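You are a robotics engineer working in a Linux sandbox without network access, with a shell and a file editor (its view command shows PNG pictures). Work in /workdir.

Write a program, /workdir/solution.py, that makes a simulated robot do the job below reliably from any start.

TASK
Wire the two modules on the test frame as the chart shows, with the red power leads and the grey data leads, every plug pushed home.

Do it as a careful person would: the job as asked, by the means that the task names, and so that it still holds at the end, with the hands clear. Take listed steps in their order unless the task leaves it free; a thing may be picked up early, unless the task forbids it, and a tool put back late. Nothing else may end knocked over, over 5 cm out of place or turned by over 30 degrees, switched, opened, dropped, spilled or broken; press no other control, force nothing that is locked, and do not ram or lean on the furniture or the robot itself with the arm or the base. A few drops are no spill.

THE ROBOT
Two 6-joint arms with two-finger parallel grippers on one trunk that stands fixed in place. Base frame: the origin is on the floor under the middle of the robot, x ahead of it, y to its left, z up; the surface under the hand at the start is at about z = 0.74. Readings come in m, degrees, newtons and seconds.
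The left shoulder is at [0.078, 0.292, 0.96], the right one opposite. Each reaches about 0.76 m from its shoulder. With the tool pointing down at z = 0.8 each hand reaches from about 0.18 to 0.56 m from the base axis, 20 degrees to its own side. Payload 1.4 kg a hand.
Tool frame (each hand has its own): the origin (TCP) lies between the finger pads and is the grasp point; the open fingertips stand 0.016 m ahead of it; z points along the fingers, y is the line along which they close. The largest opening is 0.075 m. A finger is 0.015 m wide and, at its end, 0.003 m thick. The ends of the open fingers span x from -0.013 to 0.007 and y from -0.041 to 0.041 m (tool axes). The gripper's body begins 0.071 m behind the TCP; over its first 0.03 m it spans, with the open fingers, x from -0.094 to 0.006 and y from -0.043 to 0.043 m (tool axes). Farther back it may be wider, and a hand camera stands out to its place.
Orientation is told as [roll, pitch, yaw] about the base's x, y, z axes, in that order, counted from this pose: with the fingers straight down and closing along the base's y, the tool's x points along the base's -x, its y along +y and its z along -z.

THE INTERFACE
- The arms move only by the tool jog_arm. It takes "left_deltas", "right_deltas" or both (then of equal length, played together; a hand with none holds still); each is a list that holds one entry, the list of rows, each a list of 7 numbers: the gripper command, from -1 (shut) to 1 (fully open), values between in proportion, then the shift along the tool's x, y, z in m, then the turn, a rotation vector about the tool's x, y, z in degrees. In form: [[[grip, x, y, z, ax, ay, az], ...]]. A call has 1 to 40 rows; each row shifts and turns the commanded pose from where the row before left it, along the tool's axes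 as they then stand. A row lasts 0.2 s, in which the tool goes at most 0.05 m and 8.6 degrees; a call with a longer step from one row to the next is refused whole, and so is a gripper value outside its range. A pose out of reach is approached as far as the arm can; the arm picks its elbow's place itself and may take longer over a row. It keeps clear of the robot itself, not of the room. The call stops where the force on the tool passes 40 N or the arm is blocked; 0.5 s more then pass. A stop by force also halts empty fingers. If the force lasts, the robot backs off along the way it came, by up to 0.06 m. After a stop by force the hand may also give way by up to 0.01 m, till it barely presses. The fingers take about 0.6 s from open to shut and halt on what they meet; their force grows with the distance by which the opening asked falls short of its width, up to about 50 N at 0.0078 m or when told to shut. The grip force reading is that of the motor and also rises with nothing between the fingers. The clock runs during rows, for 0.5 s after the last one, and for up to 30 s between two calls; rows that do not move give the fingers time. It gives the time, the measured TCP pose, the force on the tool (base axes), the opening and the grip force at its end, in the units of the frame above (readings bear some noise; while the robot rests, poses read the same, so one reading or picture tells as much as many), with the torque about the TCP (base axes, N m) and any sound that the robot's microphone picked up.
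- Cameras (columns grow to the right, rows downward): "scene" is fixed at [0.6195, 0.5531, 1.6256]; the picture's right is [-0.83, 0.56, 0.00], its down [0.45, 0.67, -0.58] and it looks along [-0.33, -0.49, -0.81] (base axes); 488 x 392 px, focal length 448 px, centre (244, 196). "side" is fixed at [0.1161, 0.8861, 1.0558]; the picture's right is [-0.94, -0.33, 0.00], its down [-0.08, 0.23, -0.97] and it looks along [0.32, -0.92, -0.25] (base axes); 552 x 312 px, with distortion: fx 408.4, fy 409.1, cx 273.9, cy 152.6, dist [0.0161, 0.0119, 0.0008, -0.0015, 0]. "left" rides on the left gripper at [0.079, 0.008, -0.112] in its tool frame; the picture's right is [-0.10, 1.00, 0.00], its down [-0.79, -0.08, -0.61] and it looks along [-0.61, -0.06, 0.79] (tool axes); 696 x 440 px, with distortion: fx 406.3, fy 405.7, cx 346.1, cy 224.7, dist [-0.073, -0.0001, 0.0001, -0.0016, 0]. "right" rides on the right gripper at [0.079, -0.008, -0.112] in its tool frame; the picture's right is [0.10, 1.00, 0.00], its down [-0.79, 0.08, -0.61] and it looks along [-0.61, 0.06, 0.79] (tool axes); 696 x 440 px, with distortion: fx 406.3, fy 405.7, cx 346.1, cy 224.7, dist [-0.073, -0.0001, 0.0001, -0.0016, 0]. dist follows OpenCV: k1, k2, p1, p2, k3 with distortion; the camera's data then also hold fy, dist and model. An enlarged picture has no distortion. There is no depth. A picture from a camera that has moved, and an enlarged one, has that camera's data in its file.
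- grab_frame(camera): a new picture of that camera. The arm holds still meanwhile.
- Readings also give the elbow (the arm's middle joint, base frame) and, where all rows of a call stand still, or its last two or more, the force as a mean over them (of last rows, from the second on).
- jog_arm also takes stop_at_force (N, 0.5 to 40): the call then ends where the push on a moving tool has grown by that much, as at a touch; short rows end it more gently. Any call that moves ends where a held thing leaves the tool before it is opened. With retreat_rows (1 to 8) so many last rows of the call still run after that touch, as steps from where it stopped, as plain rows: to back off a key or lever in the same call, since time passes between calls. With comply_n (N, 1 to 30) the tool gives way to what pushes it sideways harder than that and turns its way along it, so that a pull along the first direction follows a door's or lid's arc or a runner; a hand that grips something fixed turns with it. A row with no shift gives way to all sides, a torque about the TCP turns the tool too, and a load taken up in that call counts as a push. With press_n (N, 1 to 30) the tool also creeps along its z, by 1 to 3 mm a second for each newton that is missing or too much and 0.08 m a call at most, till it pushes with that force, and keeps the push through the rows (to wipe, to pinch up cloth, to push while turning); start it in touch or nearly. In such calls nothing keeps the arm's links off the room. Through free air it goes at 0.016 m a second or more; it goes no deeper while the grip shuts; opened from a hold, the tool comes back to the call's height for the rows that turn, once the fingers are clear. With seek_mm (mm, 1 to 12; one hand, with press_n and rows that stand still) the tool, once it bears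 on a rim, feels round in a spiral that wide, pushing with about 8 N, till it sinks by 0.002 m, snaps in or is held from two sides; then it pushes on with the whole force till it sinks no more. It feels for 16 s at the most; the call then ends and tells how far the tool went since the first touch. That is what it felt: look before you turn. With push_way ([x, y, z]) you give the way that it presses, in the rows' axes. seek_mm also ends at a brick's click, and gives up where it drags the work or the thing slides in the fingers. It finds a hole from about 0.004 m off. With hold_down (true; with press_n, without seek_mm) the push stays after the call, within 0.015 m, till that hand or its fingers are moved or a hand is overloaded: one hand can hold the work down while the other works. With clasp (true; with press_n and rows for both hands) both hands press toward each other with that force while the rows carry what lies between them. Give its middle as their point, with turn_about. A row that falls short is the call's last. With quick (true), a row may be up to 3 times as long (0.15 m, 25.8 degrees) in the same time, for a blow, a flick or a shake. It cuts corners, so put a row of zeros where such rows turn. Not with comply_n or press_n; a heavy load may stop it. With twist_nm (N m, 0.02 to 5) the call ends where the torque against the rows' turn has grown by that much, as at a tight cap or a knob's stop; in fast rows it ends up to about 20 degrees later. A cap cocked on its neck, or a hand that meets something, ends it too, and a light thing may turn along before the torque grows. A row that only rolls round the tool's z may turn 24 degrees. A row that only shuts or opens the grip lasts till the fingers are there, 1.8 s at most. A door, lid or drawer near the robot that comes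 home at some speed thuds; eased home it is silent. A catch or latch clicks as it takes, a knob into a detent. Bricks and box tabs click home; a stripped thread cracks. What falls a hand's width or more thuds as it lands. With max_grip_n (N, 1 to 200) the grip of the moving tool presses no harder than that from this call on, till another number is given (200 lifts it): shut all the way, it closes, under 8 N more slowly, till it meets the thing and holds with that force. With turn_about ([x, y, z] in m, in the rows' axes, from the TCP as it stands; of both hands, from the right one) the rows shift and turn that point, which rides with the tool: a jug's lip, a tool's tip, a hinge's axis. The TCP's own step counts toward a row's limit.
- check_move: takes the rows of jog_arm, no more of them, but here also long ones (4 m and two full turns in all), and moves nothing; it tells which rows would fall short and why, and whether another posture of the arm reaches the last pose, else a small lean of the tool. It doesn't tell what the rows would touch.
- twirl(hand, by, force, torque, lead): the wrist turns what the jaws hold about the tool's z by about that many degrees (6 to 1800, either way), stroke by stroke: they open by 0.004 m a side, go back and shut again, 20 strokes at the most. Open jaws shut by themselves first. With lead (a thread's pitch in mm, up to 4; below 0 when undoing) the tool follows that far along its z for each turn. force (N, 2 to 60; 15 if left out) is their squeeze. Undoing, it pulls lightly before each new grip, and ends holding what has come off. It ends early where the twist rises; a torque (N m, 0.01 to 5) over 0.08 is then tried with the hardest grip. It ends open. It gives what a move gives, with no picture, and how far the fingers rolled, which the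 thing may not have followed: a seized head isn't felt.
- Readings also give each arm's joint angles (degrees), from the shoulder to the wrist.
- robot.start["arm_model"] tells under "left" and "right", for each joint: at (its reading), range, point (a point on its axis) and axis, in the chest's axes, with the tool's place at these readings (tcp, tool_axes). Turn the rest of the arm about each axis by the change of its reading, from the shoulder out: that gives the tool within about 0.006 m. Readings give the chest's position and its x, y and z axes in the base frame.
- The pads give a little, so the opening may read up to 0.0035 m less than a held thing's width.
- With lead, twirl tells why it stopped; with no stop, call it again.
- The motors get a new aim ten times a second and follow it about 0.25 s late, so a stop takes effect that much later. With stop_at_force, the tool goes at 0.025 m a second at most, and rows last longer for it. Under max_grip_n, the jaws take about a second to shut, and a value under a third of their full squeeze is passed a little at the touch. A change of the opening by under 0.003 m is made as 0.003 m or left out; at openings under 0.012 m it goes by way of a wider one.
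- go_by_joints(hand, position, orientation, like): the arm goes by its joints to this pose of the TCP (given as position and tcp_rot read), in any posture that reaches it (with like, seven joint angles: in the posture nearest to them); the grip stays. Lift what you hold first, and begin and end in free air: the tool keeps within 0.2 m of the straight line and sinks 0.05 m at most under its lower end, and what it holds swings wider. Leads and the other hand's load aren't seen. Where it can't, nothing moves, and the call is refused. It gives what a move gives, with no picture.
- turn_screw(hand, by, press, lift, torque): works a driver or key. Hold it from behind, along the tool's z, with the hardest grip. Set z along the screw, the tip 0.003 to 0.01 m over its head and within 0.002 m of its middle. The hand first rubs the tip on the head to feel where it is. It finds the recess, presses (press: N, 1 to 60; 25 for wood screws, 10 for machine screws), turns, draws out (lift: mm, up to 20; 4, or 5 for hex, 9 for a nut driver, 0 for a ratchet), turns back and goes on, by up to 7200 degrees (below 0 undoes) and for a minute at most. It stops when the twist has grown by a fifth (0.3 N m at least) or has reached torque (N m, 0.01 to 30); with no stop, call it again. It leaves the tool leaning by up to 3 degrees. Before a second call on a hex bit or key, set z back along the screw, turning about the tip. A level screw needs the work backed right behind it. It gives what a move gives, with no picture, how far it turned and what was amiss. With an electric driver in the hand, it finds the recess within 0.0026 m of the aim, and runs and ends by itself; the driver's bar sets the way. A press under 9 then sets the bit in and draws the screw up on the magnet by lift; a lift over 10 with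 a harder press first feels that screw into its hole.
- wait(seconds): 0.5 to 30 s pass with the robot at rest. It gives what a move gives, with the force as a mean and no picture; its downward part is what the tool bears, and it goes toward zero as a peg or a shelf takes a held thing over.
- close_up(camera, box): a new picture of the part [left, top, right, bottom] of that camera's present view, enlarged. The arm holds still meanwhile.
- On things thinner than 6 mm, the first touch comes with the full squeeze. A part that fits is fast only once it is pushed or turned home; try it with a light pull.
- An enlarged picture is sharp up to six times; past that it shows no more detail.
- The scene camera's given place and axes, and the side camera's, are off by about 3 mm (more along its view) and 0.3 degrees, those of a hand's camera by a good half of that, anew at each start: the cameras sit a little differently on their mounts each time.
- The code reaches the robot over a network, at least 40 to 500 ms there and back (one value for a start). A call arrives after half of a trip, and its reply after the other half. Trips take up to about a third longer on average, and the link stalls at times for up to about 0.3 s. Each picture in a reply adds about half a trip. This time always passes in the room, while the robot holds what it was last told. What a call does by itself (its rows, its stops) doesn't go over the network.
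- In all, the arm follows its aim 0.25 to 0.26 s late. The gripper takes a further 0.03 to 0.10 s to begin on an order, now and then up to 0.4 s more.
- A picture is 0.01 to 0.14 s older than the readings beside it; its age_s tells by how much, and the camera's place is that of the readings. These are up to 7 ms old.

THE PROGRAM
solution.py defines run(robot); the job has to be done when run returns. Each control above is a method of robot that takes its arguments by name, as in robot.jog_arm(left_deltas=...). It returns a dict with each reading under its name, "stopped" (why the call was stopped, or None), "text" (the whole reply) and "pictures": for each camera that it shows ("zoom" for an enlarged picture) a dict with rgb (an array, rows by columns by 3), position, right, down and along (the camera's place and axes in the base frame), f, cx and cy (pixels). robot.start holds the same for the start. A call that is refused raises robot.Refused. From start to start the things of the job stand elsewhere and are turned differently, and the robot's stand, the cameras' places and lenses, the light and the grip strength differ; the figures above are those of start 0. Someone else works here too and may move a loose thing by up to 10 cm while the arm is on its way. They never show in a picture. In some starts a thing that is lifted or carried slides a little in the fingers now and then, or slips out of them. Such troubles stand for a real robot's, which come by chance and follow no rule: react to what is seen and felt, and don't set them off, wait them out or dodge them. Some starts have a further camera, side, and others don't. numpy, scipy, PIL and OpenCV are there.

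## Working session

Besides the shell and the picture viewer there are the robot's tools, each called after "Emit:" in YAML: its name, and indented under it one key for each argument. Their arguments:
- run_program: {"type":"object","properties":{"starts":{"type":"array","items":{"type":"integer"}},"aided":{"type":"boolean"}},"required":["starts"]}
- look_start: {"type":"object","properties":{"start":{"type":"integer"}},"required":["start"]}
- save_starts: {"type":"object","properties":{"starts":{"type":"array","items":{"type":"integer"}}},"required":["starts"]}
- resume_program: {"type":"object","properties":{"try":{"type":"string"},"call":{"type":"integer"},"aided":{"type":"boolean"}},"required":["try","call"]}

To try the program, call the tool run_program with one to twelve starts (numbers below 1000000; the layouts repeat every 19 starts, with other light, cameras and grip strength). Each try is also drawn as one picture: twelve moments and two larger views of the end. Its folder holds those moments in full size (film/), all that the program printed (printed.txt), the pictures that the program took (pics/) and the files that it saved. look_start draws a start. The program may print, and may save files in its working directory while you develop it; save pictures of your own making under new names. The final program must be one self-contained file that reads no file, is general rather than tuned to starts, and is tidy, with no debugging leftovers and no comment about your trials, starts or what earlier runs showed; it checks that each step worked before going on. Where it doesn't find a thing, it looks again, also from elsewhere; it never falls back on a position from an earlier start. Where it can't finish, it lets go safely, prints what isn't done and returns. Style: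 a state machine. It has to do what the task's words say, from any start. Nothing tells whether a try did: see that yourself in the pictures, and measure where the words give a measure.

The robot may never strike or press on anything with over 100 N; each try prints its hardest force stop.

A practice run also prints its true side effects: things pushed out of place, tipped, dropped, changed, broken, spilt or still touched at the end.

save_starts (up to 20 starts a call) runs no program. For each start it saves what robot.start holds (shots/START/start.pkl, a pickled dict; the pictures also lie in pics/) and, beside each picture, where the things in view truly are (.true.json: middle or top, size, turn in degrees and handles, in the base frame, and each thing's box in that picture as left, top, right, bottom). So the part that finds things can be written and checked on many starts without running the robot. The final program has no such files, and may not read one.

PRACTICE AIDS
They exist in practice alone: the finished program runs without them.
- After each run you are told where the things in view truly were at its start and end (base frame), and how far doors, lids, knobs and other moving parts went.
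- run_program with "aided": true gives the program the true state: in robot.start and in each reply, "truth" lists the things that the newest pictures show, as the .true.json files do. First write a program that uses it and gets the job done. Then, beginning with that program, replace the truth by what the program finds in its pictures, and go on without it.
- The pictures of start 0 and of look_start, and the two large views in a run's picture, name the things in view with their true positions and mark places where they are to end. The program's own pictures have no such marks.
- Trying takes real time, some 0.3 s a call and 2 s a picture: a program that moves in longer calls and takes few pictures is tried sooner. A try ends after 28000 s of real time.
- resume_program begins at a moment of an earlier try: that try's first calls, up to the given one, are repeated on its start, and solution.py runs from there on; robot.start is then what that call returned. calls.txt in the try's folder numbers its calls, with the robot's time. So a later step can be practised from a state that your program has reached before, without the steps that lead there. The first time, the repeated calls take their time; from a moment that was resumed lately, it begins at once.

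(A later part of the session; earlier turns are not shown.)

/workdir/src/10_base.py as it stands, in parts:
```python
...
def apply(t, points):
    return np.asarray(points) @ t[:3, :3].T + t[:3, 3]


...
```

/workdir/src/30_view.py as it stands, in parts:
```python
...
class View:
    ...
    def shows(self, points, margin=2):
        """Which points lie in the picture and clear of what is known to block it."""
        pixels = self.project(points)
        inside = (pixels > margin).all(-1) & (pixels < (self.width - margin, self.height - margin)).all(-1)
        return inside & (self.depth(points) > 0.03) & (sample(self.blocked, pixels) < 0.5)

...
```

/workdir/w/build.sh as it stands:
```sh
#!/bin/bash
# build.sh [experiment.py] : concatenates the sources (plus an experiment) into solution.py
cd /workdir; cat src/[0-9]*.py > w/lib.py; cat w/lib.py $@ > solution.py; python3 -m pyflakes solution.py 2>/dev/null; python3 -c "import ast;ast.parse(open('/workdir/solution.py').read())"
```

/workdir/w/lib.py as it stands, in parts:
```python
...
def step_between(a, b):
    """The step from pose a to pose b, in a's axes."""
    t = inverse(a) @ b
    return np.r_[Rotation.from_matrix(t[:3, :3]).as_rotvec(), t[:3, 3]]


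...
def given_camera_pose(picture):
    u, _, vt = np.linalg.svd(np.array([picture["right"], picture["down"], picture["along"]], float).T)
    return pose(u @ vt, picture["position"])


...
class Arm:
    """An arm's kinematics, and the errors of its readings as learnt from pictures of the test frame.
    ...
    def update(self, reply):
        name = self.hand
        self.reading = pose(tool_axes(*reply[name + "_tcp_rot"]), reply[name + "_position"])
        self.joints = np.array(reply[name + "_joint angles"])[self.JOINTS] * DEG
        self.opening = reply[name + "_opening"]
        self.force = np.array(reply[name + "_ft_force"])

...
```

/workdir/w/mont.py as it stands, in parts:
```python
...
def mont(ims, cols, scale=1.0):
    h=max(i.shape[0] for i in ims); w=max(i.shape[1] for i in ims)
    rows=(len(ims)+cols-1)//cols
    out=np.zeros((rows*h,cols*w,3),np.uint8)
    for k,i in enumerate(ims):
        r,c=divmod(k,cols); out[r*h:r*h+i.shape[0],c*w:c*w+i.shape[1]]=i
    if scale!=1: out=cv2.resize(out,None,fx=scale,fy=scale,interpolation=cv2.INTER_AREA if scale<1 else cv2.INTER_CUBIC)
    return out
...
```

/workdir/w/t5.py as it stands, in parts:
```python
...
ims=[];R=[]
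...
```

```bash
cd /workdir && cat w/dev.py w/t4.py w/t5.py w/fr.py w/mont.py; cat solution.py
```

```text
import numpy as np, pickle, sys
sys.path.insert(0,'/workdir/w')
from kin import *
class Dev:
    def __init__(s,robot):
        s.r=robot;s.st=robot.start;s.log=[];s.g={'left':1,'right':1}
    def rows(s,h,p,Rb,g,step=0.03):
        p=np.array(p,float);p0=np.array(s.st[h+'_position']);Ra=rot(s.st[h+'_tcp_rot'])
        rv=Rot.from_matrix(Ra.T@Rb).as_rotvec()
        n=int(max(1,np.ceil(np.linalg.norm(p-p0)/step),np.ceil(np.degrees(np.linalg.norm(rv))/7)))
        rows=[];R=Ra
        for i in range(n):
            rows.append([g,*(R.T@(p-p0)/n),*np.degrees(rv/n)]);R=R@rv2m(rv/n)
        return [list(map(float,r)) for r in rows]
    def jog(s,h,rows,**kw):
        s.st=s.r.jog_arm(**{h+'_deltas':[rows]},**kw)
    def move(s,h,p,rpy,g=None,still=0,step=0.03,quiet=False,**kw):
        if g is not None: s.g[h]=g
        R=rot(rpy) if np.ndim(rpy)==1 else rpy
        s.jog(h,s.rows(h,p,R,s.g[h],step)+[[float(s.g[h]),0,0,0,0,0,0]]*still,**kw)
        st=s.st
        if not quiet: print(h,'want',np.round(p,4),'got',st[h+'_position'],st[h+'_tcp_rot'],'F',st[h+'_ft_force'],'op',st[h+'_opening'],st[h+'_gripper_force'],st['stopped'])
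    def pic(s,c,box=None,tag=''):
        r=s.r.grab_frame(camera=c) if box is None else s.r.close_up(camera=c,box=[int(b) for b in box])
        p=list(r['pictures'].values())[0]
        s.log.append(dict(cam=c,box=box,pic=p,st={k:v for k,v in s.st.items() if k!='pictures'},truth=r.get('truth'),tag=tag))
        return p
    def save(s): pickle.dump(s.log,open('log.pkl','wb'))
from lib import *
import pickle
from mont import mont
np.set_printoptions(precision=1,suppress=True,linewidth=200)
def dots(v,f,sc=1.4):
    im=np.clip(v.rgb[:,:,::-1]*sc,0,255).astype(np.uint8).copy()
    if f.amount:
      for p,a in zip(v.project(apply(f.pose,f.points[:,:3])),f.agrees): cv2.circle(im,tuple(map(int,(p-.5)*8)),8,(0,255,0) if a else (0,0,255),-1,cv2.LINE_AA,3)
    return im
if __name__=='__main__':
  ims=[];R=[];res={}
  for s in range(19):
    st=pickle.load(open(f'../shots/{s}/start.pkl','rb'))
    for h in HANDS:
        a=Arm(h,st);v=View(st['pictures'][h]);ol=lambda e:finger_outline(.075)
        T=best_slide(v,ol,[a.reading@shift(-.6*d,0,.8*d) for d in(-.004,0,.004)],22,1.2)[0][1]
        T=pose(a.reading[:3,:3],T[:3,3])
        f=Fit(v,ol,T,spread(.15,3),(5,3,2.5),a.reading);d=step_between(a.reading,f.pose)
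        if f.support>.5:
            R.append(d[3:]*1e3)
            pts,px,n,tg=v.outline_in_picture(finger_outline(.075),f.pose);off,fo=v.find_edges(px,n,tg,pts[:,9],4)
            res.setdefault(h,[]).append(np.where(fo,off,np.nan))
        print(s,h[0],d[3:]*1e3,round(f.support,2),end='; ')
        ims.append(dots(v,f)[120:300,170:530])
  print();print(np.mean(R,0),np.std(R,0))
  for h in res: print(np.nanmedian(res[h],0))
  cv2.imwrite('b.png',mont(ims[:12],4))
from t4 import *
import glob,lib
V=np.array([(-14,0,5.5),(-5,0,15.5),(-3,0,16),(4,0,16),(5.5,0.6,17),(5.5,2.6,17),(5,4.6,14),(5,10,-9),(5,11.5,-13),(5,17,-25)],float)
OUT=[(0,-1,0),(0,-1,0),(0,0,1),(0,1,0),(0,1,0)];N=[9,5,3,14,8]
def ol(V,op=.075):
    P=[]
    for side in(-1,1):
        for k in range(5):
            a,b=[(p+(0,op*500,0))*(1,side,1) for p in V[2*k:2*k+2]];P.append(edge_points(a,b,np.array(OUT[k])*(1,side,1),1,1,np.linalg.norm(b-a)/N[k]))
    return np.vstack(P)
D=[]
for f in sorted(glob.glob('../runs/005*/log.pkl')):
    s=int(f.split('start')[1].split('/')[0]);st=pickle.load(open(f'../shots/{s}/start.pkl','rb'))
    for e in pickle.load(open(f,'rb')):
        if e['tag']=='fing':
            h=e['cam'];a=Arm(h,st);v=View(e['pic'],a.given_mount)
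            T=best_slide(v,lambda e:ol(V),[shift(-.6*d,0,.8*d) for d in(-.004,0,.004)],45,2)[0][1];D.append([v,shift(*T[:3,3])])
for it in range(8):
    H=np.eye(30)*2;b=np.zeros(30);P0=ol(V)
    dP=np.array([(ol(V+np.eye(30)[k].reshape(10,3)*.01)[:,:3]-P0[:,:3])*100 for k in range(30)])
    for d in D:
        v=d[0];f=Fit(v,lambda e:P0,d[1],spread(.15,3),(8,5,4) if it<3 else (3,),np.eye(4));d[1]=f.pose
        pts,px,n,tg=v.outline_in_picture(P0,f.pose)
        if len(pts)<len(P0): continue
        off,fo=v.find_edges(px,n,tg,pts[:,9],6 if it<4 else 3);w=fo/(1+(off/2)**2)
        J=np.stack([((v.project(apply(f.pose,P0[:,:3]+q*.01))-px)*n).sum(1)*100 for q in dP],1);H+=J.T@(J*w[:,None]);b+=J.T@(w*off)
    V+=np.linalg.solve(H,b).reshape(10,3)
print(V.round(1).tolist())
ims=[];R=[]
for v,T in D:
    f=Fit(v,lambda e:ol(V),T,spread(.15,3),(4,3),np.eye(4));print(f.pose[:3,3]*1e3,round(f.support,2),end='; ');ims.append(dots(v,f))
print()
for s in range(19):
    st=pickle.load(open(f'../shots/{s}/start.pkl','rb'))
    for h in HANDS:
        a=Arm(h,st);v=View(st['pictures'][h],a.given_mount);o=lambda e:ol(V)
        T=best_slide(v,o,[shift(-.6*d,0,.8*d) for d in(-.004,0,.004)],22,1.2)[0][1]
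        f=Fit(v,o,shift(*T[:3,3]),spread(.15,3),(5,3,2.5),np.eye(4))
        if f.support>.65:R.append(f.pose[:3,3]*1e3)
print(len(R),np.mean(R,0),np.std(R,0))
L=pickle.load(open('../runs/005_start14/log.pkl','rb'))
cv2.imwrite('b.png',mont(ims[:2]+[e['pic']['rgb'][:,:,::-1] for e in L if e['tag'] in('over','frame')],2,.9))
import numpy as np, cv2, pickle, sys
sys.path.insert(0,'/workdir/w')
from geo import *; from kin import *
# params (mm): frame origin = midway between modules in y, near row x=0, z=table
G0=dict(zs=40,zp=34,zm=36,xs=0,xp=0,xm=100,ys=74,ds=48,yp=-93,dp=25,yb=82,yg=-82,dm=48,
  pw=12,ph=9,dw=15,dh=9,phw=7.3,phh=3.8,dhw=10.3,dhh=3.8,
  s_x0=-40,s_x1=20,s_w=80,p_x0=-40,p_x1=20,p_w=55,m_x0=60,m_x1=120,m_w=75,f_x0=-55,f_y=167,zf=6)
def model(g):
    S=[]  # p0,p1,outward normal, polarity (+1 outside brighter, -1 darker, 0 any), weight
    def rect(x0,x1,y0,y1,z,pol,w,cut=1.0,sides=(0,1,2,3)):
        e=[((x0,y0+cut),(x0,y1-cut),(-1,0)),((x1,y0+cut),(x1,y1-cut),(1,0)),((x0+cut,y0),(x1-cut,y0),(0,-1)),((x0+cut,y1),(x1-cut,y1),(0,1))]
        for i in sides:
            a,b,n=e[i];S.append([*a,z,*b,z,*n,0,pol,w])
    def sock(x,y,z,k,pol):
        w,h,hw,hh=[g[k+n] for n in('w','h','hw','hh')]
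        rect(x-h,x+h,y-w,y+w,z,pol,1,2);rect(x-hh,x+hh,y-hw,y+hw,z,1,.5)
    for i in(-1,0,1): sock(g['xs'],g['ys']+i*g['ds'],g['zs'],'p',-1)
    for i in(-1,1): sock(g['xp'],g['yp']+i*g['dp'],g['zp'],'d',1)
    for y in(g['yb'],g['yg']):
        for i in(-1,0,1): sock(g['xm'],y+i*g['dm'],g['zm'],'d' if i else 'p',0 if i else -1)
    rect(g['s_x0'],g['s_x1'],g['ys']-g['s_w'],g['ys']+g['s_w'],g['zs'],0,.3,4)
    rect(g['p_x0'],g['p_x1'],g['yp']-g['p_w'],g['yp']+g['p_w'],g['zp'],0,.3,4)
    for y in(g['yb'],g['yg']): rect(g['m_x0'],g['m_x1'],y-g['m_w'],y+g['m_w'],g['zm'],0,.3,4)
    rect(g['f_x0'],100,-g['f_y'],g['f_y'],g['zf'],1,.3,4,(0,2,3))
    return np.array(S,float)
N=np.maximum(2,np.round(np.linalg.norm(model(G0)[:,:3]-model(G0)[:,3:6],axis=1)/6)).astype(int)
IDX=np.repeat(np.arange(len(N)),N);FR=np.concatenate([(np.arange(n)+.5)/n for n in N])
def samples(g):
    S=model(g)[IDX];P=S[:,:3]+(S[:,3:6]-S[:,:3])*FR[:,None];T=S[:,3:6]-S[:,:3];T/=np.linalg.norm(T,axis=1)[:,None]
    return P*1e-3,T,S[:,6:9],S[:,9],S[:,10]
def samp(img,uv):
    uv=(uv-.5).astype(np.float32);sh=uv.shape[:-1];uv=uv.reshape(sh[0],-1,2)
    return cv2.remap(img,uv[...,0],uv[...,1],cv2.INTER_LINEAR,borderMode=cv2.BORDER_REPLICATE).reshape(*sh,-1)
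def geom(c,R,t,P,T,Nn):
    Q=P@R.T+t;u=c.pix(Q);tt=c.pix(Q+T@R.T*1e-3)-u;ln=np.linalg.norm(tt,axis=1);tt/=ln[:,None]+1e-9
    n=np.c_[-tt[:,1],tt[:,0]];o=c.pix(Q+Nn@R.T*1e-3)-u;n*=np.sign((n*o).sum(1))[:,None]
    return Q,u,tt,n,ln
def measure(c,img,u,tt,n,ln,pol,rng):
    s=np.arange(-rng-1,rng+1.01,.5)
    k=np.linspace(-1,1,5)
    uv=u[:,None,None]+s[None,:,None,None]*n[:,None,None]+(k[None,None,:,None]*1.5*ln[:,None,None,None])*tt[:,None,None]
    pr=samp(img,uv).mean(2);d=pr[:,4:]-pr[:,:-4];s=s[2:-2]
    m=np.linalg.norm(d,axis=2);m=np.where(pol[:,None]*d.sum(2)<0,0,m)
    pk=(m[:,1:-1]>=m[:,:-2])&(m[:,1:-1]>m[:,2:])
    sc=np.where(pk,np.sqrt(m[:,1:-1])*np.exp(-.5*(s[1:-1]/(.7*rng))**2),0);j=sc.argmax(1)+1;i=np.arange(len(u))
    a,b,cc=m[i,j-1],m[i,j],m[i,j+1];off=s[j]+.25*(a-cc)/np.minimum(a-2*b+cc,-1e-6)
    ok=(sc.max(1)>0)&(b>6)&(u[:,0]>3)&(u[:,0]<c.w-3)&(u[:,1]>3)&(u[:,1]<c.h-3)
    return off,ok,b
def fingermask(c):
    m=np.zeros((440,696),np.uint8)
    return m
def fit(c,img,R,t,g,ranges,mask=None):
    P,T,Nn,pol,W=samples(g)
    for rng in ranges:
        Q,u,tt,n,ln=geom(c,R,t,P,T,Nn);off,ok,b=measure(c,img,u,tt,n,ln,pol,rng);ok&=Q[:,2]>.03
        if mask is not None: ok&=samp(mask,u[:,None])[:,0,0]<.5
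        tgt=u+off[:,None]*n
        for it in range(4):
            Q=P@R.T+t;u2=c.pix(Q);r=((tgt-u2)*n).sum(1);cen=Q[ok].mean(0)
            gq=np.stack([((c.pix(Q+e*1e-5)-u2)*n).sum(1)/1e-5 for e in np.eye(3)],1)
            J=np.c_[np.cross(Q-cen,gq),gq];w=ok*W/(1+(r/max(.4,rng/5))**2)**2
            d=np.linalg.solve(J.T@(J*w[:,None])+np.diag([30]*3+[300]*3),J.T@(w*r));dR=rv2m(d[:3]);R=dR@R;t=dR@(t-cen)+cen+d[3:]
    return R,t,dict(ok=ok,tgt=tgt,n=n,r=r,w=w)
def coarse(c,img,R,t,g,mask=None,span=70):
    P,T,Nn,pol,W=samples(g)
    gr=cv2.GaussianBlur(img,(0,0),1.5);gx=cv2.Sobel(gr,-1,1,0)/8;gy=cv2.Sobel(gr,-1,0,1)/8
    if mask is not None: gx*=1-mask[...,None];gy*=1-mask[...,None]
    best=(-1,)
    sh=np.stack(np.meshgrid(np.arange(-span,span+1,2),np.arange(-span,span+1,2)),-1).reshape(-1,2)
    G=np.dstack([gx.sum(2),gy.sum(2)])
    for a in np.radians(np.arange(-6,6.1,1.5)):
      for sc in(.97,1,1.03):
        Rz=rv2m(np.array([0,0,a]));R2=Rz@R;t2=Rz@t*[1,1,sc]
        Q,u,tt,n,ln=geom(c,R2,t2,P,T,Nn);k=(pol!=0)&(Q[:,2]>.03)&(W>.4)
        uv=np.round(u[k][None]+sh[:,None]).astype(int);ins=(uv[...,0]>=0)&(uv[...,0]<c.w)&(uv[...,1]>=0)&(uv[...,1]<c.h)
        v=G[np.clip(uv[...,1],0,c.h-1),np.clip(uv[...,0],0,c.w-1)]
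        s=(np.clip((v*n[k]).sum(2)*pol[k],-25,25)*ins).sum(1);j=s.argmax()
        if s[j]>best[0]:
            vis=ins[j];cen=u[k][vis].mean(0) if vis.any() else np.array([c.w/2,c.h/2]);best=(s[j],R2,t2,sh[j],cen)
    _,R,t,s,cen=best
    r=c.ray([cen,cen+s])@c.R;r/=np.linalg.norm(r,axis=1)[:,None];dR=rv2m(np.cross(r[0],r[1]))
    return dR@R,dR@t
def draw(c,R,t,g,info=None):
    im=np.clip(c.rgb[:,:,::-1]*1.3,0,255).astype(np.uint8).copy()
    for s in model(g):
        Q=np.array([s[:3],s[3:6]])*1e-3@R.T+t
        if Q[:,2].min()<.03: continue
        u=((c.pix(Q)-.5)*8).astype(int);cv2.line(im,tuple(map(int,u[0])),tuple(map(int,u[1])),(255,0,255),1,cv2.LINE_AA,3)
    return im
def handmask(h):
    m=np.zeros((440,696),np.float32)
    pts=np.array([(55,440),(60,355),(95,305),(200,205),(232,165),(250,172),(256,400),(350,398),(350,345),(455,335),(443,150),(462,148),(495,200),(605,280),(665,360),(665,440)])
    if h=='right': pts[:,0]=692-pts[:,0]
    cv2.fillPoly(m,[pts],1);return cv2.dilate(m,np.ones((13,13)))
import sys, cv2, numpy as np
def mont(ims, cols, scale=1.0):
    h=max(i.shape[0] for i in ims); w=max(i.shape[1] for i in ims)
    rows=(len(ims)+cols-1)//cols
    out=np.zeros((rows*h,cols*w,3),np.uint8)
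    for k,i in enumerate(ims):
        r,c=divmod(k,cols); out[r*h:r*h+i.shape[0],c*w:c*w+i.shape[1]]=i
    if scale!=1: out=cv2.resize(out,None,fx=scale,fy=scale,interpolation=cv2.INTER_AREA if scale<1 else cv2.INTER_CUBIC)
    return out
if __name__=='__main__':
    out=sys.argv[1]; cols=int(sys.argv[2]); sc=float(sys.argv[3])
    ims=[]
    for f in sys.argv[4:]:
        i=cv2.imread(f); cv2.putText(i,f[-28:],(5,15),0,0.45,(0,255,255),1); ims.append(i)
    cv2.imwrite(out,mont(ims,cols,sc))
import sys; sys.path.insert(0,'/workdir/w')
from dev import *
def run(robot):
    d=Dev(robot)
    def mv(*a,**k): d.move(*a,quiet=True,still=1,step=.045,**k)
    mv('right',[.28,-.33,1.0],[0,0,0]);mv('left',[.28,.33,1.0],[0,0,0])
    for c in('scene','side'): d.pic(c,tag='fixed')
    for h,s in (('left',1),('right',-1)):
        d.pic(h,[174,110,522,330],tag='fing')
        mv(h,[.24,.33*s,1.0],[0,12,0],g=-1);d.pic(h,tag='over')
        mv(h,[.33,.33*s,1.0],[0,-5,0]);d.pic(h,tag='over')
        mv(h,[.3,.1*s,.98],[0,3,0]);d.pic(h,tag='frame')
        mv(h,[.28,.33*s,1.0],[0,0,0])
    d.save()
```

```bash
cd /workdir && python3 w/mont.py w/a.png 2 1.0 start0/pics/000_scene.png start0/pics/000_side.png start0/pics/000_left.png start0/pics/000_right.png; ls shots/0 shots/0/pics; cat shots/0/pics/*scene*.true.json 2>/dev/null | head -c 3000 || true; ls runs/004_start0 runs/004_start0/pics | head -60; cat w/pl.py; cat w/ba.py | head -80
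```

```text
shots/0:
pics
start.pkl

shots/0/pics:
000_left.json
000_left.png
000_left.true.json
000_right.json
000_right.png
000_right.true.json
000_scene.json
000_scene.png
000_scene.true.json
000_side.json
000_side.png
000_side.true.json
{"time_s": 0.0, "things": [{"name": "red power lead", "centre": [0.411, 0.375, 0.743], "corners": [[0.315, 0.39, 0.746], [0.318, 0.348, 0.746], [0.496, 0.367, 0.742], [0.495, 0.395, 0.742]], "top_z": 0.747, "box": [243, 312, 325, 385]}, {"name": "power plug", "centre": [0.296, 0.388, 0.746], "size": [0.02, 0.013, 0.042], "yaw": -86.0, "tilt": 90, "foot_top_z": [0.74, 0.753], "box": [324, 314, 342, 331]}, {"name": "power plug", "centre": [0.299, 0.346, 0.746], "size": [0.02, 0.013, 0.042], "yaw": -86.0, "tilt": 90, "foot_top_z": [0.74, 0.753], "box": [310, 298, 327, 315]}, {"name": "red power lead", "centre": [0.39, 0.228, 0.743], "corners": [[0.31, 0.241, 0.746], [0.291, 0.203, 0.746], [0.473, 0.217, 0.742], [0.472, 0.245, 0.742]], "top_z": 0.747, "box": [212, 253, 282, 315]}, {"name": "power plug", "centre": [0.293, 0.249, 0.746], "size": [0.02, 0.013, 0.042], "yaw": -116.0, "tilt": 90, "foot_top_z": [0.74, 0.753], "box": [282, 264, 302, 276]}, {"name": "power plug", "centre": [0.274, 0.212, 0.746], "size": [0.02, 0.013, 0.042], "yaw": -116.0, "tilt": 90, "foot_top_z": [0.74, 0.753], "box": [278, 247, 298, 259]}, {"name": "grey data lead", "centre": [0.495, -0.204, 0.743], "corners": [[0.4, -0.226, 0.746], [0.566, -0.224, 0.742], [0.571, -0.18, 0.742], [0.406, -0.185, 0.746]], "top_z": 0.747, "box": [87, 153, 152, 197]}, {"name": "data plug", "centre": [0.387, -0.182, 0.746], "size": [0.026, 0.013, 0.042], "yaw": -99.0, "tilt": 90, "foot_top_z": [0.74, 0.753], "box": [152, 156, 169, 169]}, {"name": "data plug", "centre": [0.381, -0.223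, 0.746], "size": [0.026, 0.013, 0.042], "yaw": -99.0, "tilt": 90, "foot_top_z": [0.74, 0.753], "box": [147, 145, 164, 157]}, {"name": "grey data lead", "centre": [0.336, -0.208, 0.744], "corners": [[0.264, -0.144, 0.746], [0.368, -0.287, 0.742], [0.386, -0.272, 0.742], [0.284, -0.139, 0.746]], "top_z": 0.747, "box": [144, 134, 209, 158]}, {"name": "data plug", "centre": [0.247, -0.153, 0.746], "size": [0.026, 0.013, 0.042], "yaw": -64.0, "tilt": 90, "foot_top_z": [0.74, 0.753], "box": [206, 140, 220, 153]}, {"name": "data plug", "centre": [0.266, -0.19, 0.746], "size": [0.026, 0.013, 0.042], "yaw": -64.0, "tilt": 90, "foot_top_z": [0.74, 0.753], "box": [193, 134, 207, 146]}, {"name": "wiring chart", "centre": [0.71, -0.032, 0.873], "size": [0.42, 0.193, 0.265], "yaw": -102.0, "tilt": 0, "foot_top_z": [0.74, 1.005], "box": [0, 143, 126, 383]}]}runs/004_start0:
calls.txt
film
film.png
log.pkl
pics
printed.txt
solution.py

runs/004_start0/pics:
000_left.json
000_left.png
000_right.json
000_right.png
000_scene.json
000_scene.png
000_side.json
000_side.png
005_left.json
005_left.png
006_zoom.json
006_zoom.png
008_left.json
008_left.png
010_zoom.json
010_zoom.png
012_left.json
012_left.png
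013_zoom.json
013_zoom.png
016_left.json
016_left.png
017_zoom.json
017_zoom.png
019_left.json
019_left.png
020_zoom.json
020_zoom.png
024_right.json
024_right.png
025_zoom.json
025_zoom.png
028_right.json
028_right.png
029_zoom.json
029_zoom.png
031_right.json
031_right.png
032_zoom.json
032_zoom.png
035_right.json
035_right.png
036_zoom.json
036_zoom.png
038_right.json
038_right.png
039_zoom.json
039_zoom.png
043_left.json
043_left.png
from fr import *
from mont import mont
import itertools
# plug frame: z = nose direction, y = width, x = thickness; origin at body centre
D0={'power':dict(w=10,t=6.5,l=12,r=1.2,nw=7,nt=3.3,nl=8),'data':dict(w=13,t=6.5,l=12,r=1.2,nw=10,nt=2.8,nl=8)}
def silh(d,eye,n=16):
    out=[]
    boxes=[(np.zeros(3),np.array([d['t'],d['w'],d['l']]),d['r']),(np.array([0,0,d['l']+d['nl']/2-2]),np.array([d['nt'],d['nw'],d['nl']/2+2]),.3)]
    for bi,(c,h,r) in enumerate(boxes):
        hi=h-r
        for a in range(3):
            b,e=(a+1)%3,(a+2)%3
            for sb,se in itertools.product((-1,1),(-1,1)):
                p=np.zeros((n,3));p[:,a]=((np.arange(n)+.5)/n*2-1)*(hi[a]-.7);p[:,b]=sb*hi[b];p[:,e]=se*hi[e];p+=c
                v=p-eye;T=np.eye(3)[a];m=np.cross(v,T);m/=np.linalg.norm(m,axis=1)[:,None];m*=np.sign(m[:,b]*sb+m[:,e]*se)[:,None]
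                vis=(m[:,b]*sb>=0)&(m[:,e]*se>=0);p=p+m*r
                c2,h2,_=boxes[1-bi];v=p-eye;t0=(c2-h2-.3-eye)/v;t1=(c2+h2+.3-eye)/v
                vis&=np.minimum(t0,t1).max(1)>np.maximum(t0,t1).min(1)
                vis&=~((p[:,2]<-d['l']+r*1.5)&(abs(p[:,1])<5.5))
                out.append(np.c_[p*1e-3,np.tile(T,(n,1)),m,vis])
    return np.vstack(out)
def pfit(c,img,R,t,d,pol,ranges,Rp=None):
    for rng in ranges:
        S=silh(d,-R.T@t*1e3);P,T,Nn,vis=S[:,:3],S[:,3:6],S[:,6:9],S[:,9]>0
        Q,u,tt,n,ln=geom(c,R,t,P,T,Nn);off,ok,b=measure(c,img,u,tt,n,ln*.5,np.full(len(u),pol),rng);ok&=vis
        tgt=u+off[:,None]*n
        for it in range(4):
            Q=P@R.T+t;u2=c.pix(Q);r=((tgt-u2)*n).sum(1);cen=t
            gq=np.stack([((c.pix(Q+e*1e-5)-u2)*n).sum(1)/1e-5 for e in np.eye(3)],1)
            J=np.c_[np.cross(Q-cen,gq),gq];w=ok/(1+(r/max(.7,rng/3))**2)**2
            up=c.R[2];e=np.cross(R[:,0],up);Pm=(np.eye(3)-np.outer(up,up))*1e4
            H=J.T@(J*w[:,None])+np.diag([30]*3+[3000]*3);H[:3,:3]+=Pm;bb=J.T@(w*r);bb[:3]+=Pm@e
            x=np.linalg.solve(H,bb);dR=rv2m(x[:3]);R=dR@R;t=t+x[3:]
    return R,t,dict(ok=ok,tgt=tgt,n=n,r=r,w=w,u=u,vis=vis)
if __name__=='__main__':
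  L=pickle.load(open('/workdir/runs/004_start0/log.pkl','rb'));ims=[]
  for kind,idx,P,yaw in(('power',(1,3,5,7,9),[.299,.346,.7465],4),('data',(11,13,15,17),[.266,-.19,.7465],26)):
    d=dict(D0[kind]);pol=-1 if kind=='power' else 1;O=[]
    for i in idx:
        c=Cam(L[i]['pic']);img=cv2.GaussianBlur(c.rgb.astype(np.float32),(0,0),1)
        best=(-1e9,)
        G=np.dstack([cv2.Sobel(cv2.GaussianBlur(np.log(img.mean(2)+8),(0,0),4),-1,*k) for k in((1,0),(0,1))])
        sh=np.stack(np.meshgrid(np.arange(-150,151,4),np.arange(-150,151,4)),-1).reshape(-1,2)
        for a in np.radians(yaw+np.arange(-8,9,2)):
          for dz in(-.012,-.006,0,.006):
            z=-np.array([np.cos(a),np.sin(a),0]);x=np.array([0,0,1.]);R=c.R.T@np.c_[x,np.cross(z,x),z];t=c.R.T@(np.array(P)-c.t);t*=1+dz/t[2]
            S=silh(d,-R.T@t*1e3);S=S[S[:,9]>0];Q,u,tt,n,ln=geom(c,R,t,S[:,:3],S[:,3:6],S[:,6:9])
            uv=np.round(u[None]+sh[:,None]).astype(int);v=G[np.clip(uv[...,1],0,c.h-1),np.clip(uv[...,0],0,c.w-1)]
            s=((v*n).sum(2)*pol).mean(1);j=s.argmax()
            if s[j]>best[0]: best=(s[j],R,t+np.r_[sh[j]/c.K[0,0]*t[2],0])
        R,t,f=pfit(c,img*2,*best[1:],d,pol,(14,10,8,6));O.append([c,img,R,t])
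    keys=['l','r','nw','nt','nl']
    for it in range(8):
        H=np.eye(5)*3;b=np.zeros(5)
        for o in O:
            c,img,R,t=o;R,t,f=pfit(c,img*2,R,t,d,pol,(7,5) if it<4 else (4,3));o[2:]=R,t
            eye=-R.T@t*1e3;P0=silh(d,eye)[:,:3];Q=P0@R.T+t;u=c.pix(Q);n=f['n'];r=((f['tgt']-u)*n).sum(1)
            gq=np.stack([((c.pix(Q+e*1e-5)-u)*n).sum(1)/1e-5 for e in np.eye(3)],1);sw=np.sqrt(f['w'])[:,None]
            Jp=np.c_[np.cross(Q-t,gq)@c.R[2],gq]*sw;Jg=np.stack([(((silh({**d,k:d[k]+.1},eye)[:,:3]-P0)*10@R.T)*gq).sum(1) for k in keys],1)*sw;r=r*sw[:,0]
            Pr=np.linalg.pinv(Jp);Jg-=Jp@(Pr@Jg);r-=Jp@(Pr@r);H+=Jg.T@Jg;b+=Jg.T@r
            if it==7:
                im=np.clip(c.rgb[:,:,::-1]*1.5,0,255).astype(np.uint8).copy()
                for p,w in zip(u[f['vis']],f['w'][f['vis']]): cv2.circle(im,tuple(map(int,p)),2,(0,255,0) if w>.3 else (0,0,255),-1)
                ims.append(im);print(np.round(c.R@t+c.t,4),f['vis'].sum(),f['w'].sum().round())
        for k,x in zip(keys,np.linalg.solve(H,b)): d[k]+=x
    print(kind,{k:round(float(v),2) for k,v in d.items()})
  cv2.imwrite('a.png',mont(ims,4,.5))
from fr import *
from mont import mont
np.set_printoptions(precision=4,suppress=True,linewidth=200)
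def Rz(a): return rv2m(np.array([0,0,np.radians(a)]))
def findframe(c):
    # colour template search on the box-top plane
    X,Y=np.meshgrid(np.arange(.15,.7,.002),np.arange(-.4,.45,.002),indexing='ij')
    im=samp(c.rgb.astype(np.float32),c.proj(np.dstack([X,Y,0*X+.777])));s=im.sum(2)+30;r,g,b=[im[...,i]/s for i in range(3)]
    F=[np.clip(b-r,0,.2),np.clip(g-np.maximum(r,b),0,.1)*2,np.clip(np.minimum(r,g)-b-.1,0,.2)];best=(-9,)
    for a in range(-24,25,2):
        x,y=np.meshgrid(np.arange(-80,160,2),np.arange(-200,200,2),indexing='ij');ca,sa=np.cos(np.radians(a)),np.sin(np.radians(a));u=x*ca+y*sa;v=-x*sa+y*ca
        tot=0
        for f,(cx,cy,hx,hy) in zip(F,[(90,82,30,75),(90,-82,30,75),(-10,-93,30,55)]):
            t=((abs(u-cx)<hx)&(abs(v-cy)<hy)).astype(np.float32);t-=t.mean();tot=tot+cv2.matchTemplate(f.astype(np.float32),t,cv2.TM_CCORR)
        i,j=np.unravel_index(tot.argmax(),tot.shape)
        if tot.max()>best[0]: best=(tot.max(),.15+i*.002+.08,-.4+j*.002+.2,a)
    return best[1:]
if __name__=='__main__':
  obs=[];ims=[]
  for s in(0,4,9):
    L=pickle.load(open(f'/workdir/runs/003_start{s}/log.pkl','rb'))
    x,y,a=findframe(Cam(L[0]['pic']));print(s,x,y,a)
    for e in L:
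        if e['cam'] in('scene','side') and e['box'] is None: continue
        c=Cam(e['pic']);img=c.rgb.astype(np.float32);R=c.R.T@Rz(a);t=c.R.T@(np.array([x,y,.74])-c.t)
        m=handmask(e['cam']) if e['cam'] in('left','right') else None
        R,t=coarse(c,img,R,t,G0,m,50 if m is not None else 16)
        R,t,info=fit(c,img,R,t,G0,(8,6,4,3,3),m)
        obs.append(dict(s=s,e=e,R=R,t=t,info=info,F=(x,y,a)));ims.append(draw(c,R,t,G0))
        cv2.putText(ims[-1],'%d %d %.0f'%(len(obs)-1,info['ok'].sum(),info['w'].sum()),(10,30),0,1,(0,255,255),2)
  pickle.dump(obs,open('/workdir/w/obs.pkl','wb'))
  cv2.imwrite('/workdir/w/a.png',mont(ims[:18],4,.5))
```

View /workdir/w/a.png

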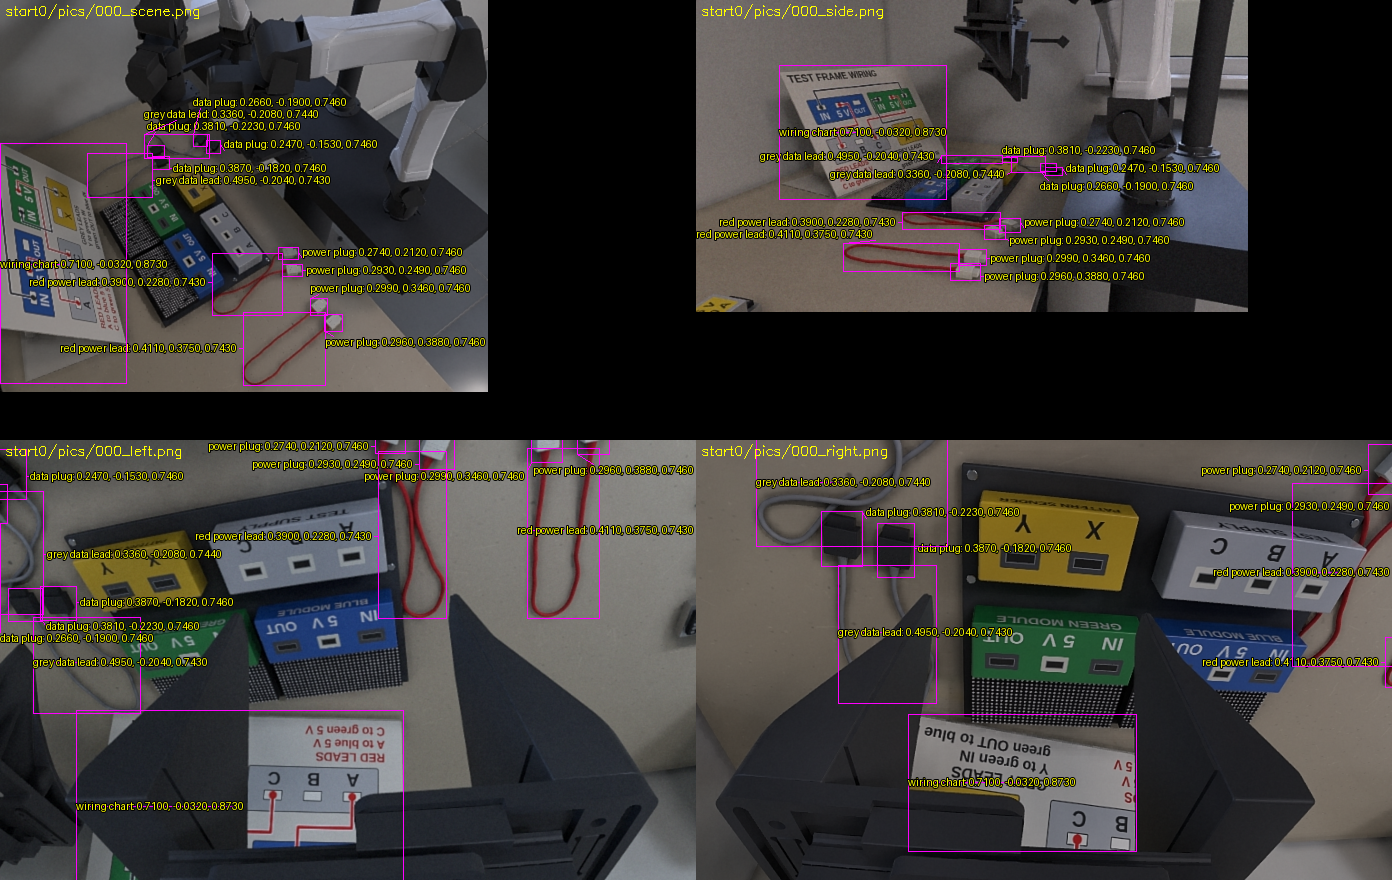

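```bash
cd /workdir/w && ./build.sh && python3 - <<'E'
import re
s=open('t5.py').read()
s=s.replace("""        if len(pts)<len(P0): continue
""","""        sh=v.shows(apply(f.pose,P0[:,:3]))
""").replace("apply(f.pose,P0[:,:3]+q*.01)","apply(f.pose,(P0[:,:3]+q*.01)[sh])")
s=s.replace("cv2.imwrite('b.png',mont(ims[:2]+[e['pic']['rgb'][:,:,::-1] for e in L if e['tag'] in('over','frame')],2,.9))","cv2.imwrite('b.png',mont(ims[:6],2,1))")
open('t5.py','w').write(s)
E
python3 t5.py
```

```text
[[-14.9, 0.4, 6.3], [-5.8, 0.4, 16.2], [-3.0, 0.3, 17.4], [4.0, 0.3, 17.6], [7.3, 0.5, 16.1], [7.7, 2.5, 16.4], [6.9, 3.7, 13.8], [6.0, 8.5, -9.4], [6.7, 9.7, -13.7], [7.3, 14.2, -26.1]]
[-4.2  2.6  1.9] 0.73; [-2.1  0.5 -0.5] 0.95; [-0.3  1.7 -2.4] 0.99; [-2.3  4.1  0.2] 0.45; [ 1.2  1.7 -2.9] 0.94; [-0.9  4.9 -0.1] 0.77; [-2.9 -0.6 -4.1] 0.86; [-1.   1.5  0.6] 0.89; [-0.6  0.1 -0.7] 0.9; [-4.2 -1.7 -3.8] 0.75; [-2.  -1.6 -2.8] 0.92; [-1.2  1.5 -6.3] 0.83; [-1.6  0.2  0.2] 0.99; [-5.6 -1.2  1.1] 0.83; [-3.3 -1.   0.3] 0.95; [-2.4 -1.  -0.3] 0.88; 
35 [-1.9  0.4 -1.1] [2.1 1.9 1.7]
```

View /workdir/w/b.png

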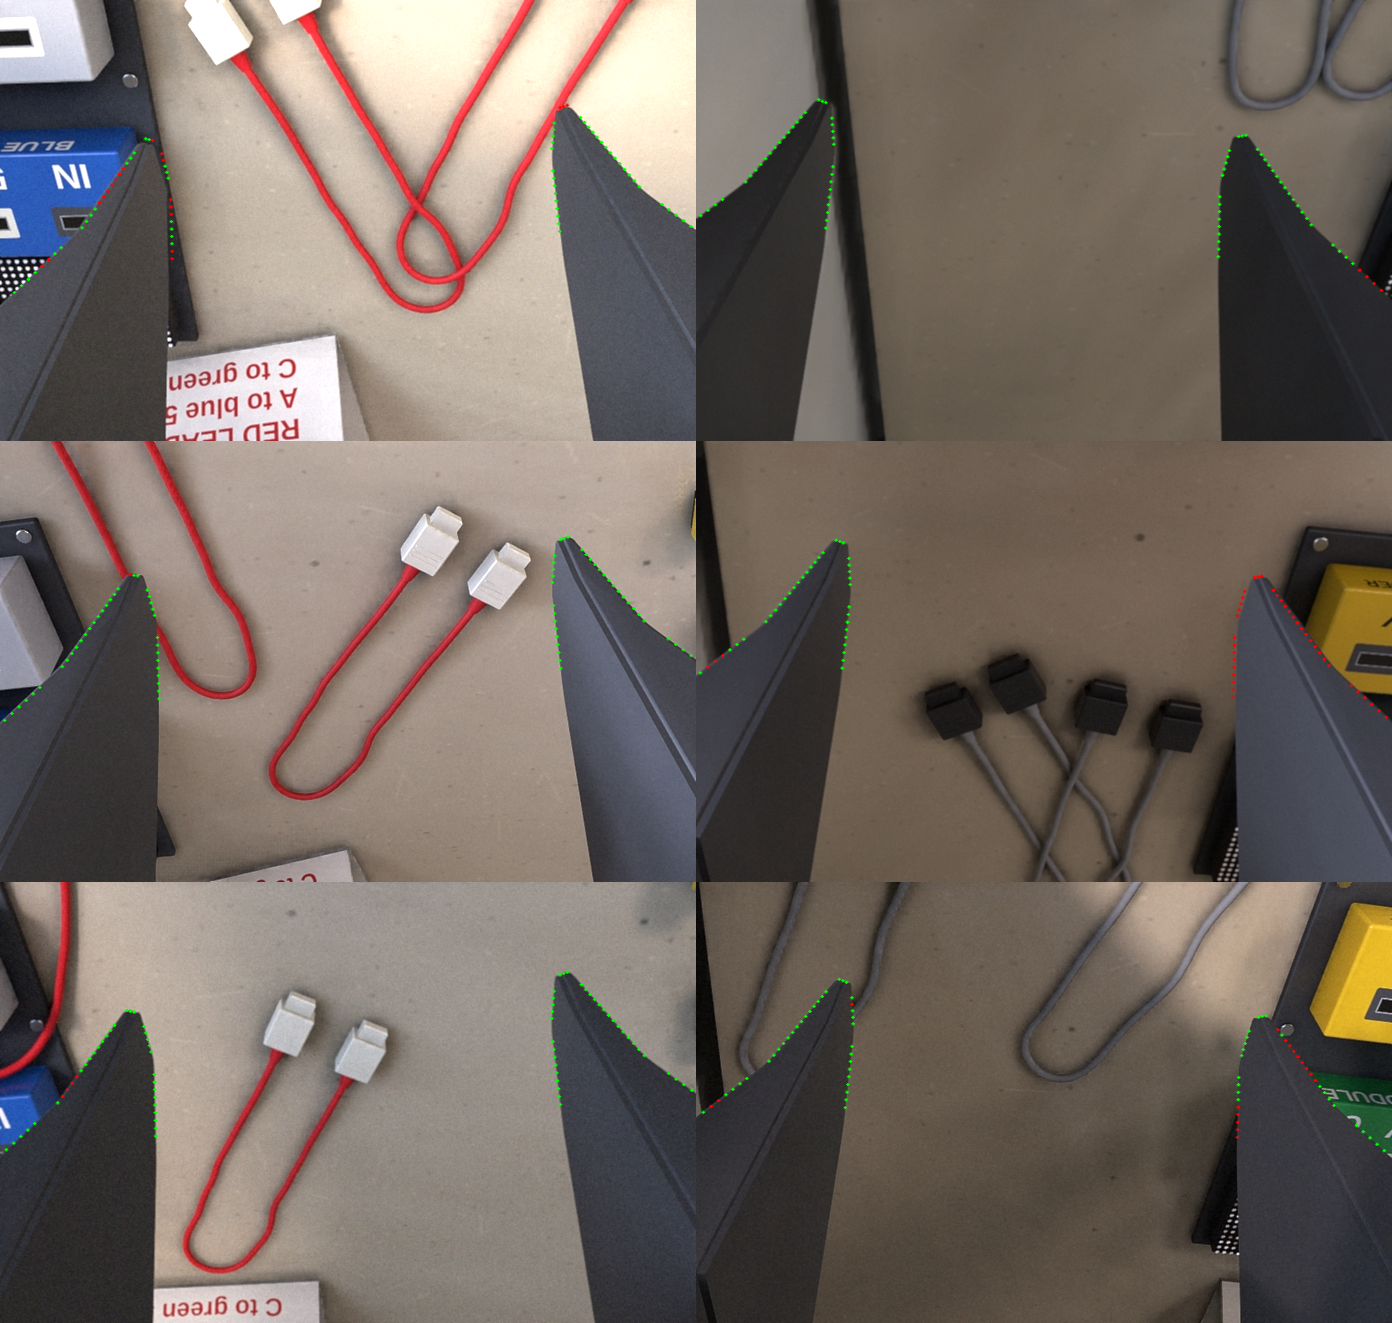

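```bash
cd /workdir/w && python3 - <<'E'
import pickle,numpy as np
from lib import *
L=pickle.load(open('../runs/005_start14/log.pkl','rb'))
e=[e for e in L if e['tag']=='frame'][0]
print({k:v for k,v in e['pic'].items() if k!='rgb'})
print(e['st'])
st=pickle.load(open('../shots/14/start.pkl','rb'))
print(st['arm_model']['left'])
a=Arm('left',st)
for e in L:
    if e['cam']=='left':
        a.update(e['st']);print(np.round(step_between(a.reading@a.given_mount,given_camera_pose(e['pic']))*np.r_[[57.3]*3,[1e3]*3],2))
E
cat ../runs/005_start14/calls.txt | head -12
```

```text
{'position': array([0.2277, 0.1057, 1.0954]), 'right': array([ 0.0932,  0.9956, -0.0083]), 'down': array([ 0.8175, -0.0718,  0.5715]), 'along': array([ 0.5683, -0.06  , -0.8206]), 'f': 406.3, 'cx': 346.1, 'cy': 224.7, 'fy': 405.7, 'dist': array([-0.073 , -0.0001,  0.0001, -0.0016,  0.    ]), 'model': 'radial', 'age_s': 0.023}
{'stopped': None, 'text': "clock: 10.9\nleft_position: [0.3008, 0.0975, 0.9798]\nleft_tcp_rot: [-0.2, 2.9, 0.3]\nleft_ft_force: [-3.2, 2.1, -1.3]\nleft_ft_torque: [0.01, -0.02, -0.03]\nleft_opening: 0.0\nleft_gripper_force: 39.4\nleft_joint angles: [34.5, 19.2, 0.0, 82.7, 80.4, 88.1, 34.8]\nleft_elbow: [0.148, 0.2387, 1.209]\nright_position: [0.2782, -0.3289, 1.0028]\nright_tcp_rot: [0.0, -0.3, 0.0]\nright_ft_force: [0.9, -0.8, 0.0]\nright_ft_torque: [-0.03, -0.01, 0.02]\nright_opening: 0.075\nright_gripper_force: 0.1\nright_joint angles: [-6.3, -1.9, 0.0, 101.3, 80.4, 90.0, -6.3]\nright_elbow: [0.0711, -0.3011, 1.2241]\nleft joints allow a turn about the tool's z of: [160.0, -80.0]\nchest position: [0.0001, 0.0, 0.96]\nchest axes: [[1.0, 0.0, 0.0], [0.0, 1.0, 0.0], [0.0, 0.0, 1.0]]", 'clock': 10.9, 'left_position': [0.3008, 0.0975, 0.9798], 'left_tcp_rot': [-0.2, 2.9, 0.3], 'left_ft_force':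 [-3.2, 2.1, -1.3], 'left_ft_torque': [0.01, -0.02, -0.03], 'left_opening': 0.0, 'left_gripper_force': 39.4, 'left_joint angles': [34.5, 19.2, 0.0, 82.7, 80.4, 88.1, 34.8], 'left_elbow': [0.148, 0.2387, 1.209], 'right_position': [0.2782, -0.3289, 1.0028], 'right_tcp_rot': [0.0, -0.3, 0.0], 'right_ft_force': [0.9, -0.8, 0.0], 'right_ft_torque': [-0.03, -0.01, 0.02], 'right_opening': 0.075, 'right_gripper_force': 0.1, 'right_joint angles': [-6.3, -1.9, 0.0, 101.3, 80.4, 90.0, -6.3], 'right_elbow': [0.0711, -0.3011, 1.2241], "left joints allow a turn about the tool's z of": [160.0, -80.0], 'chest position': [0.0001, 0.0, 0.96], 'chest axes': [[1.0, 0.0, 0.0], [0.0, 1.0, 0.0], [0.0, 0.0, 1.0]]}
{'at': [34.01, 21.15, 0.0, 85.48, 73.2, 90.14, 33.93], 'range': [[-148.0, 173.0], [-88.0, 118.0], [0.0, 0.0], [2.0, 175.0], [-88.0, 88.0], [2.0, 178.0], [-118.0, 118.0]], 'point': [[0.06, 0.3, -0.0409], [0.0766, 0.2888, 0.0], [0.0766, 0.2888, 0.0], [0.1555, 0.2355, 0.2462], [0.3643, 0.0946, 0.2336], [0.3973, 0.0724, 0.1598], [0.3647, 0.0945, 0.1243]], 'axis': [[0.0, 0.0, -1.0], [0.5594, 0.8289, 0.0], [0.0, 0.0, 0.0], [0.5594, 0.8289, 0.0], [0.5594, 0.8289, 0.0], [0.8289, -0.5594, 0.0031], [-0.0039, -0.0002, 1.0]], 'slides': [False, False, False, False, False, False, False], 'tcp': [0.3212, 0.0946, -0.0068], 'tool_axes': [[-1.0, 0.0015, -0.0039], [0.0015, 1.0, 0.0003], [0.0039, 0.0002, -1.0]]}
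[-0.02  0.03  0.04 -0.09 -0.18  0.11]
[ 0.02 -0.01  0.08 -0.14 -0.37  0.36]
[ 0.    0.03  0.03 -0.44 -0.33  0.53]
[ 0.07 -0.02 -0.   -0.27 -0.27  0.41]
1 1.6 s jog_arm
2 3.8 s jog_arm
3 4.2 s grab_frame
4 4.5 s grab_frame
5 4.8 s close_up
6 6.6 s jog_arm
7 6.8 s grab_frame
8 8.5 s jog_arm
9 8.7 s grab_frame
10 10.9 s jog_arm
11 11.1 s grab_frame
12 13.3 s jog_arm
```

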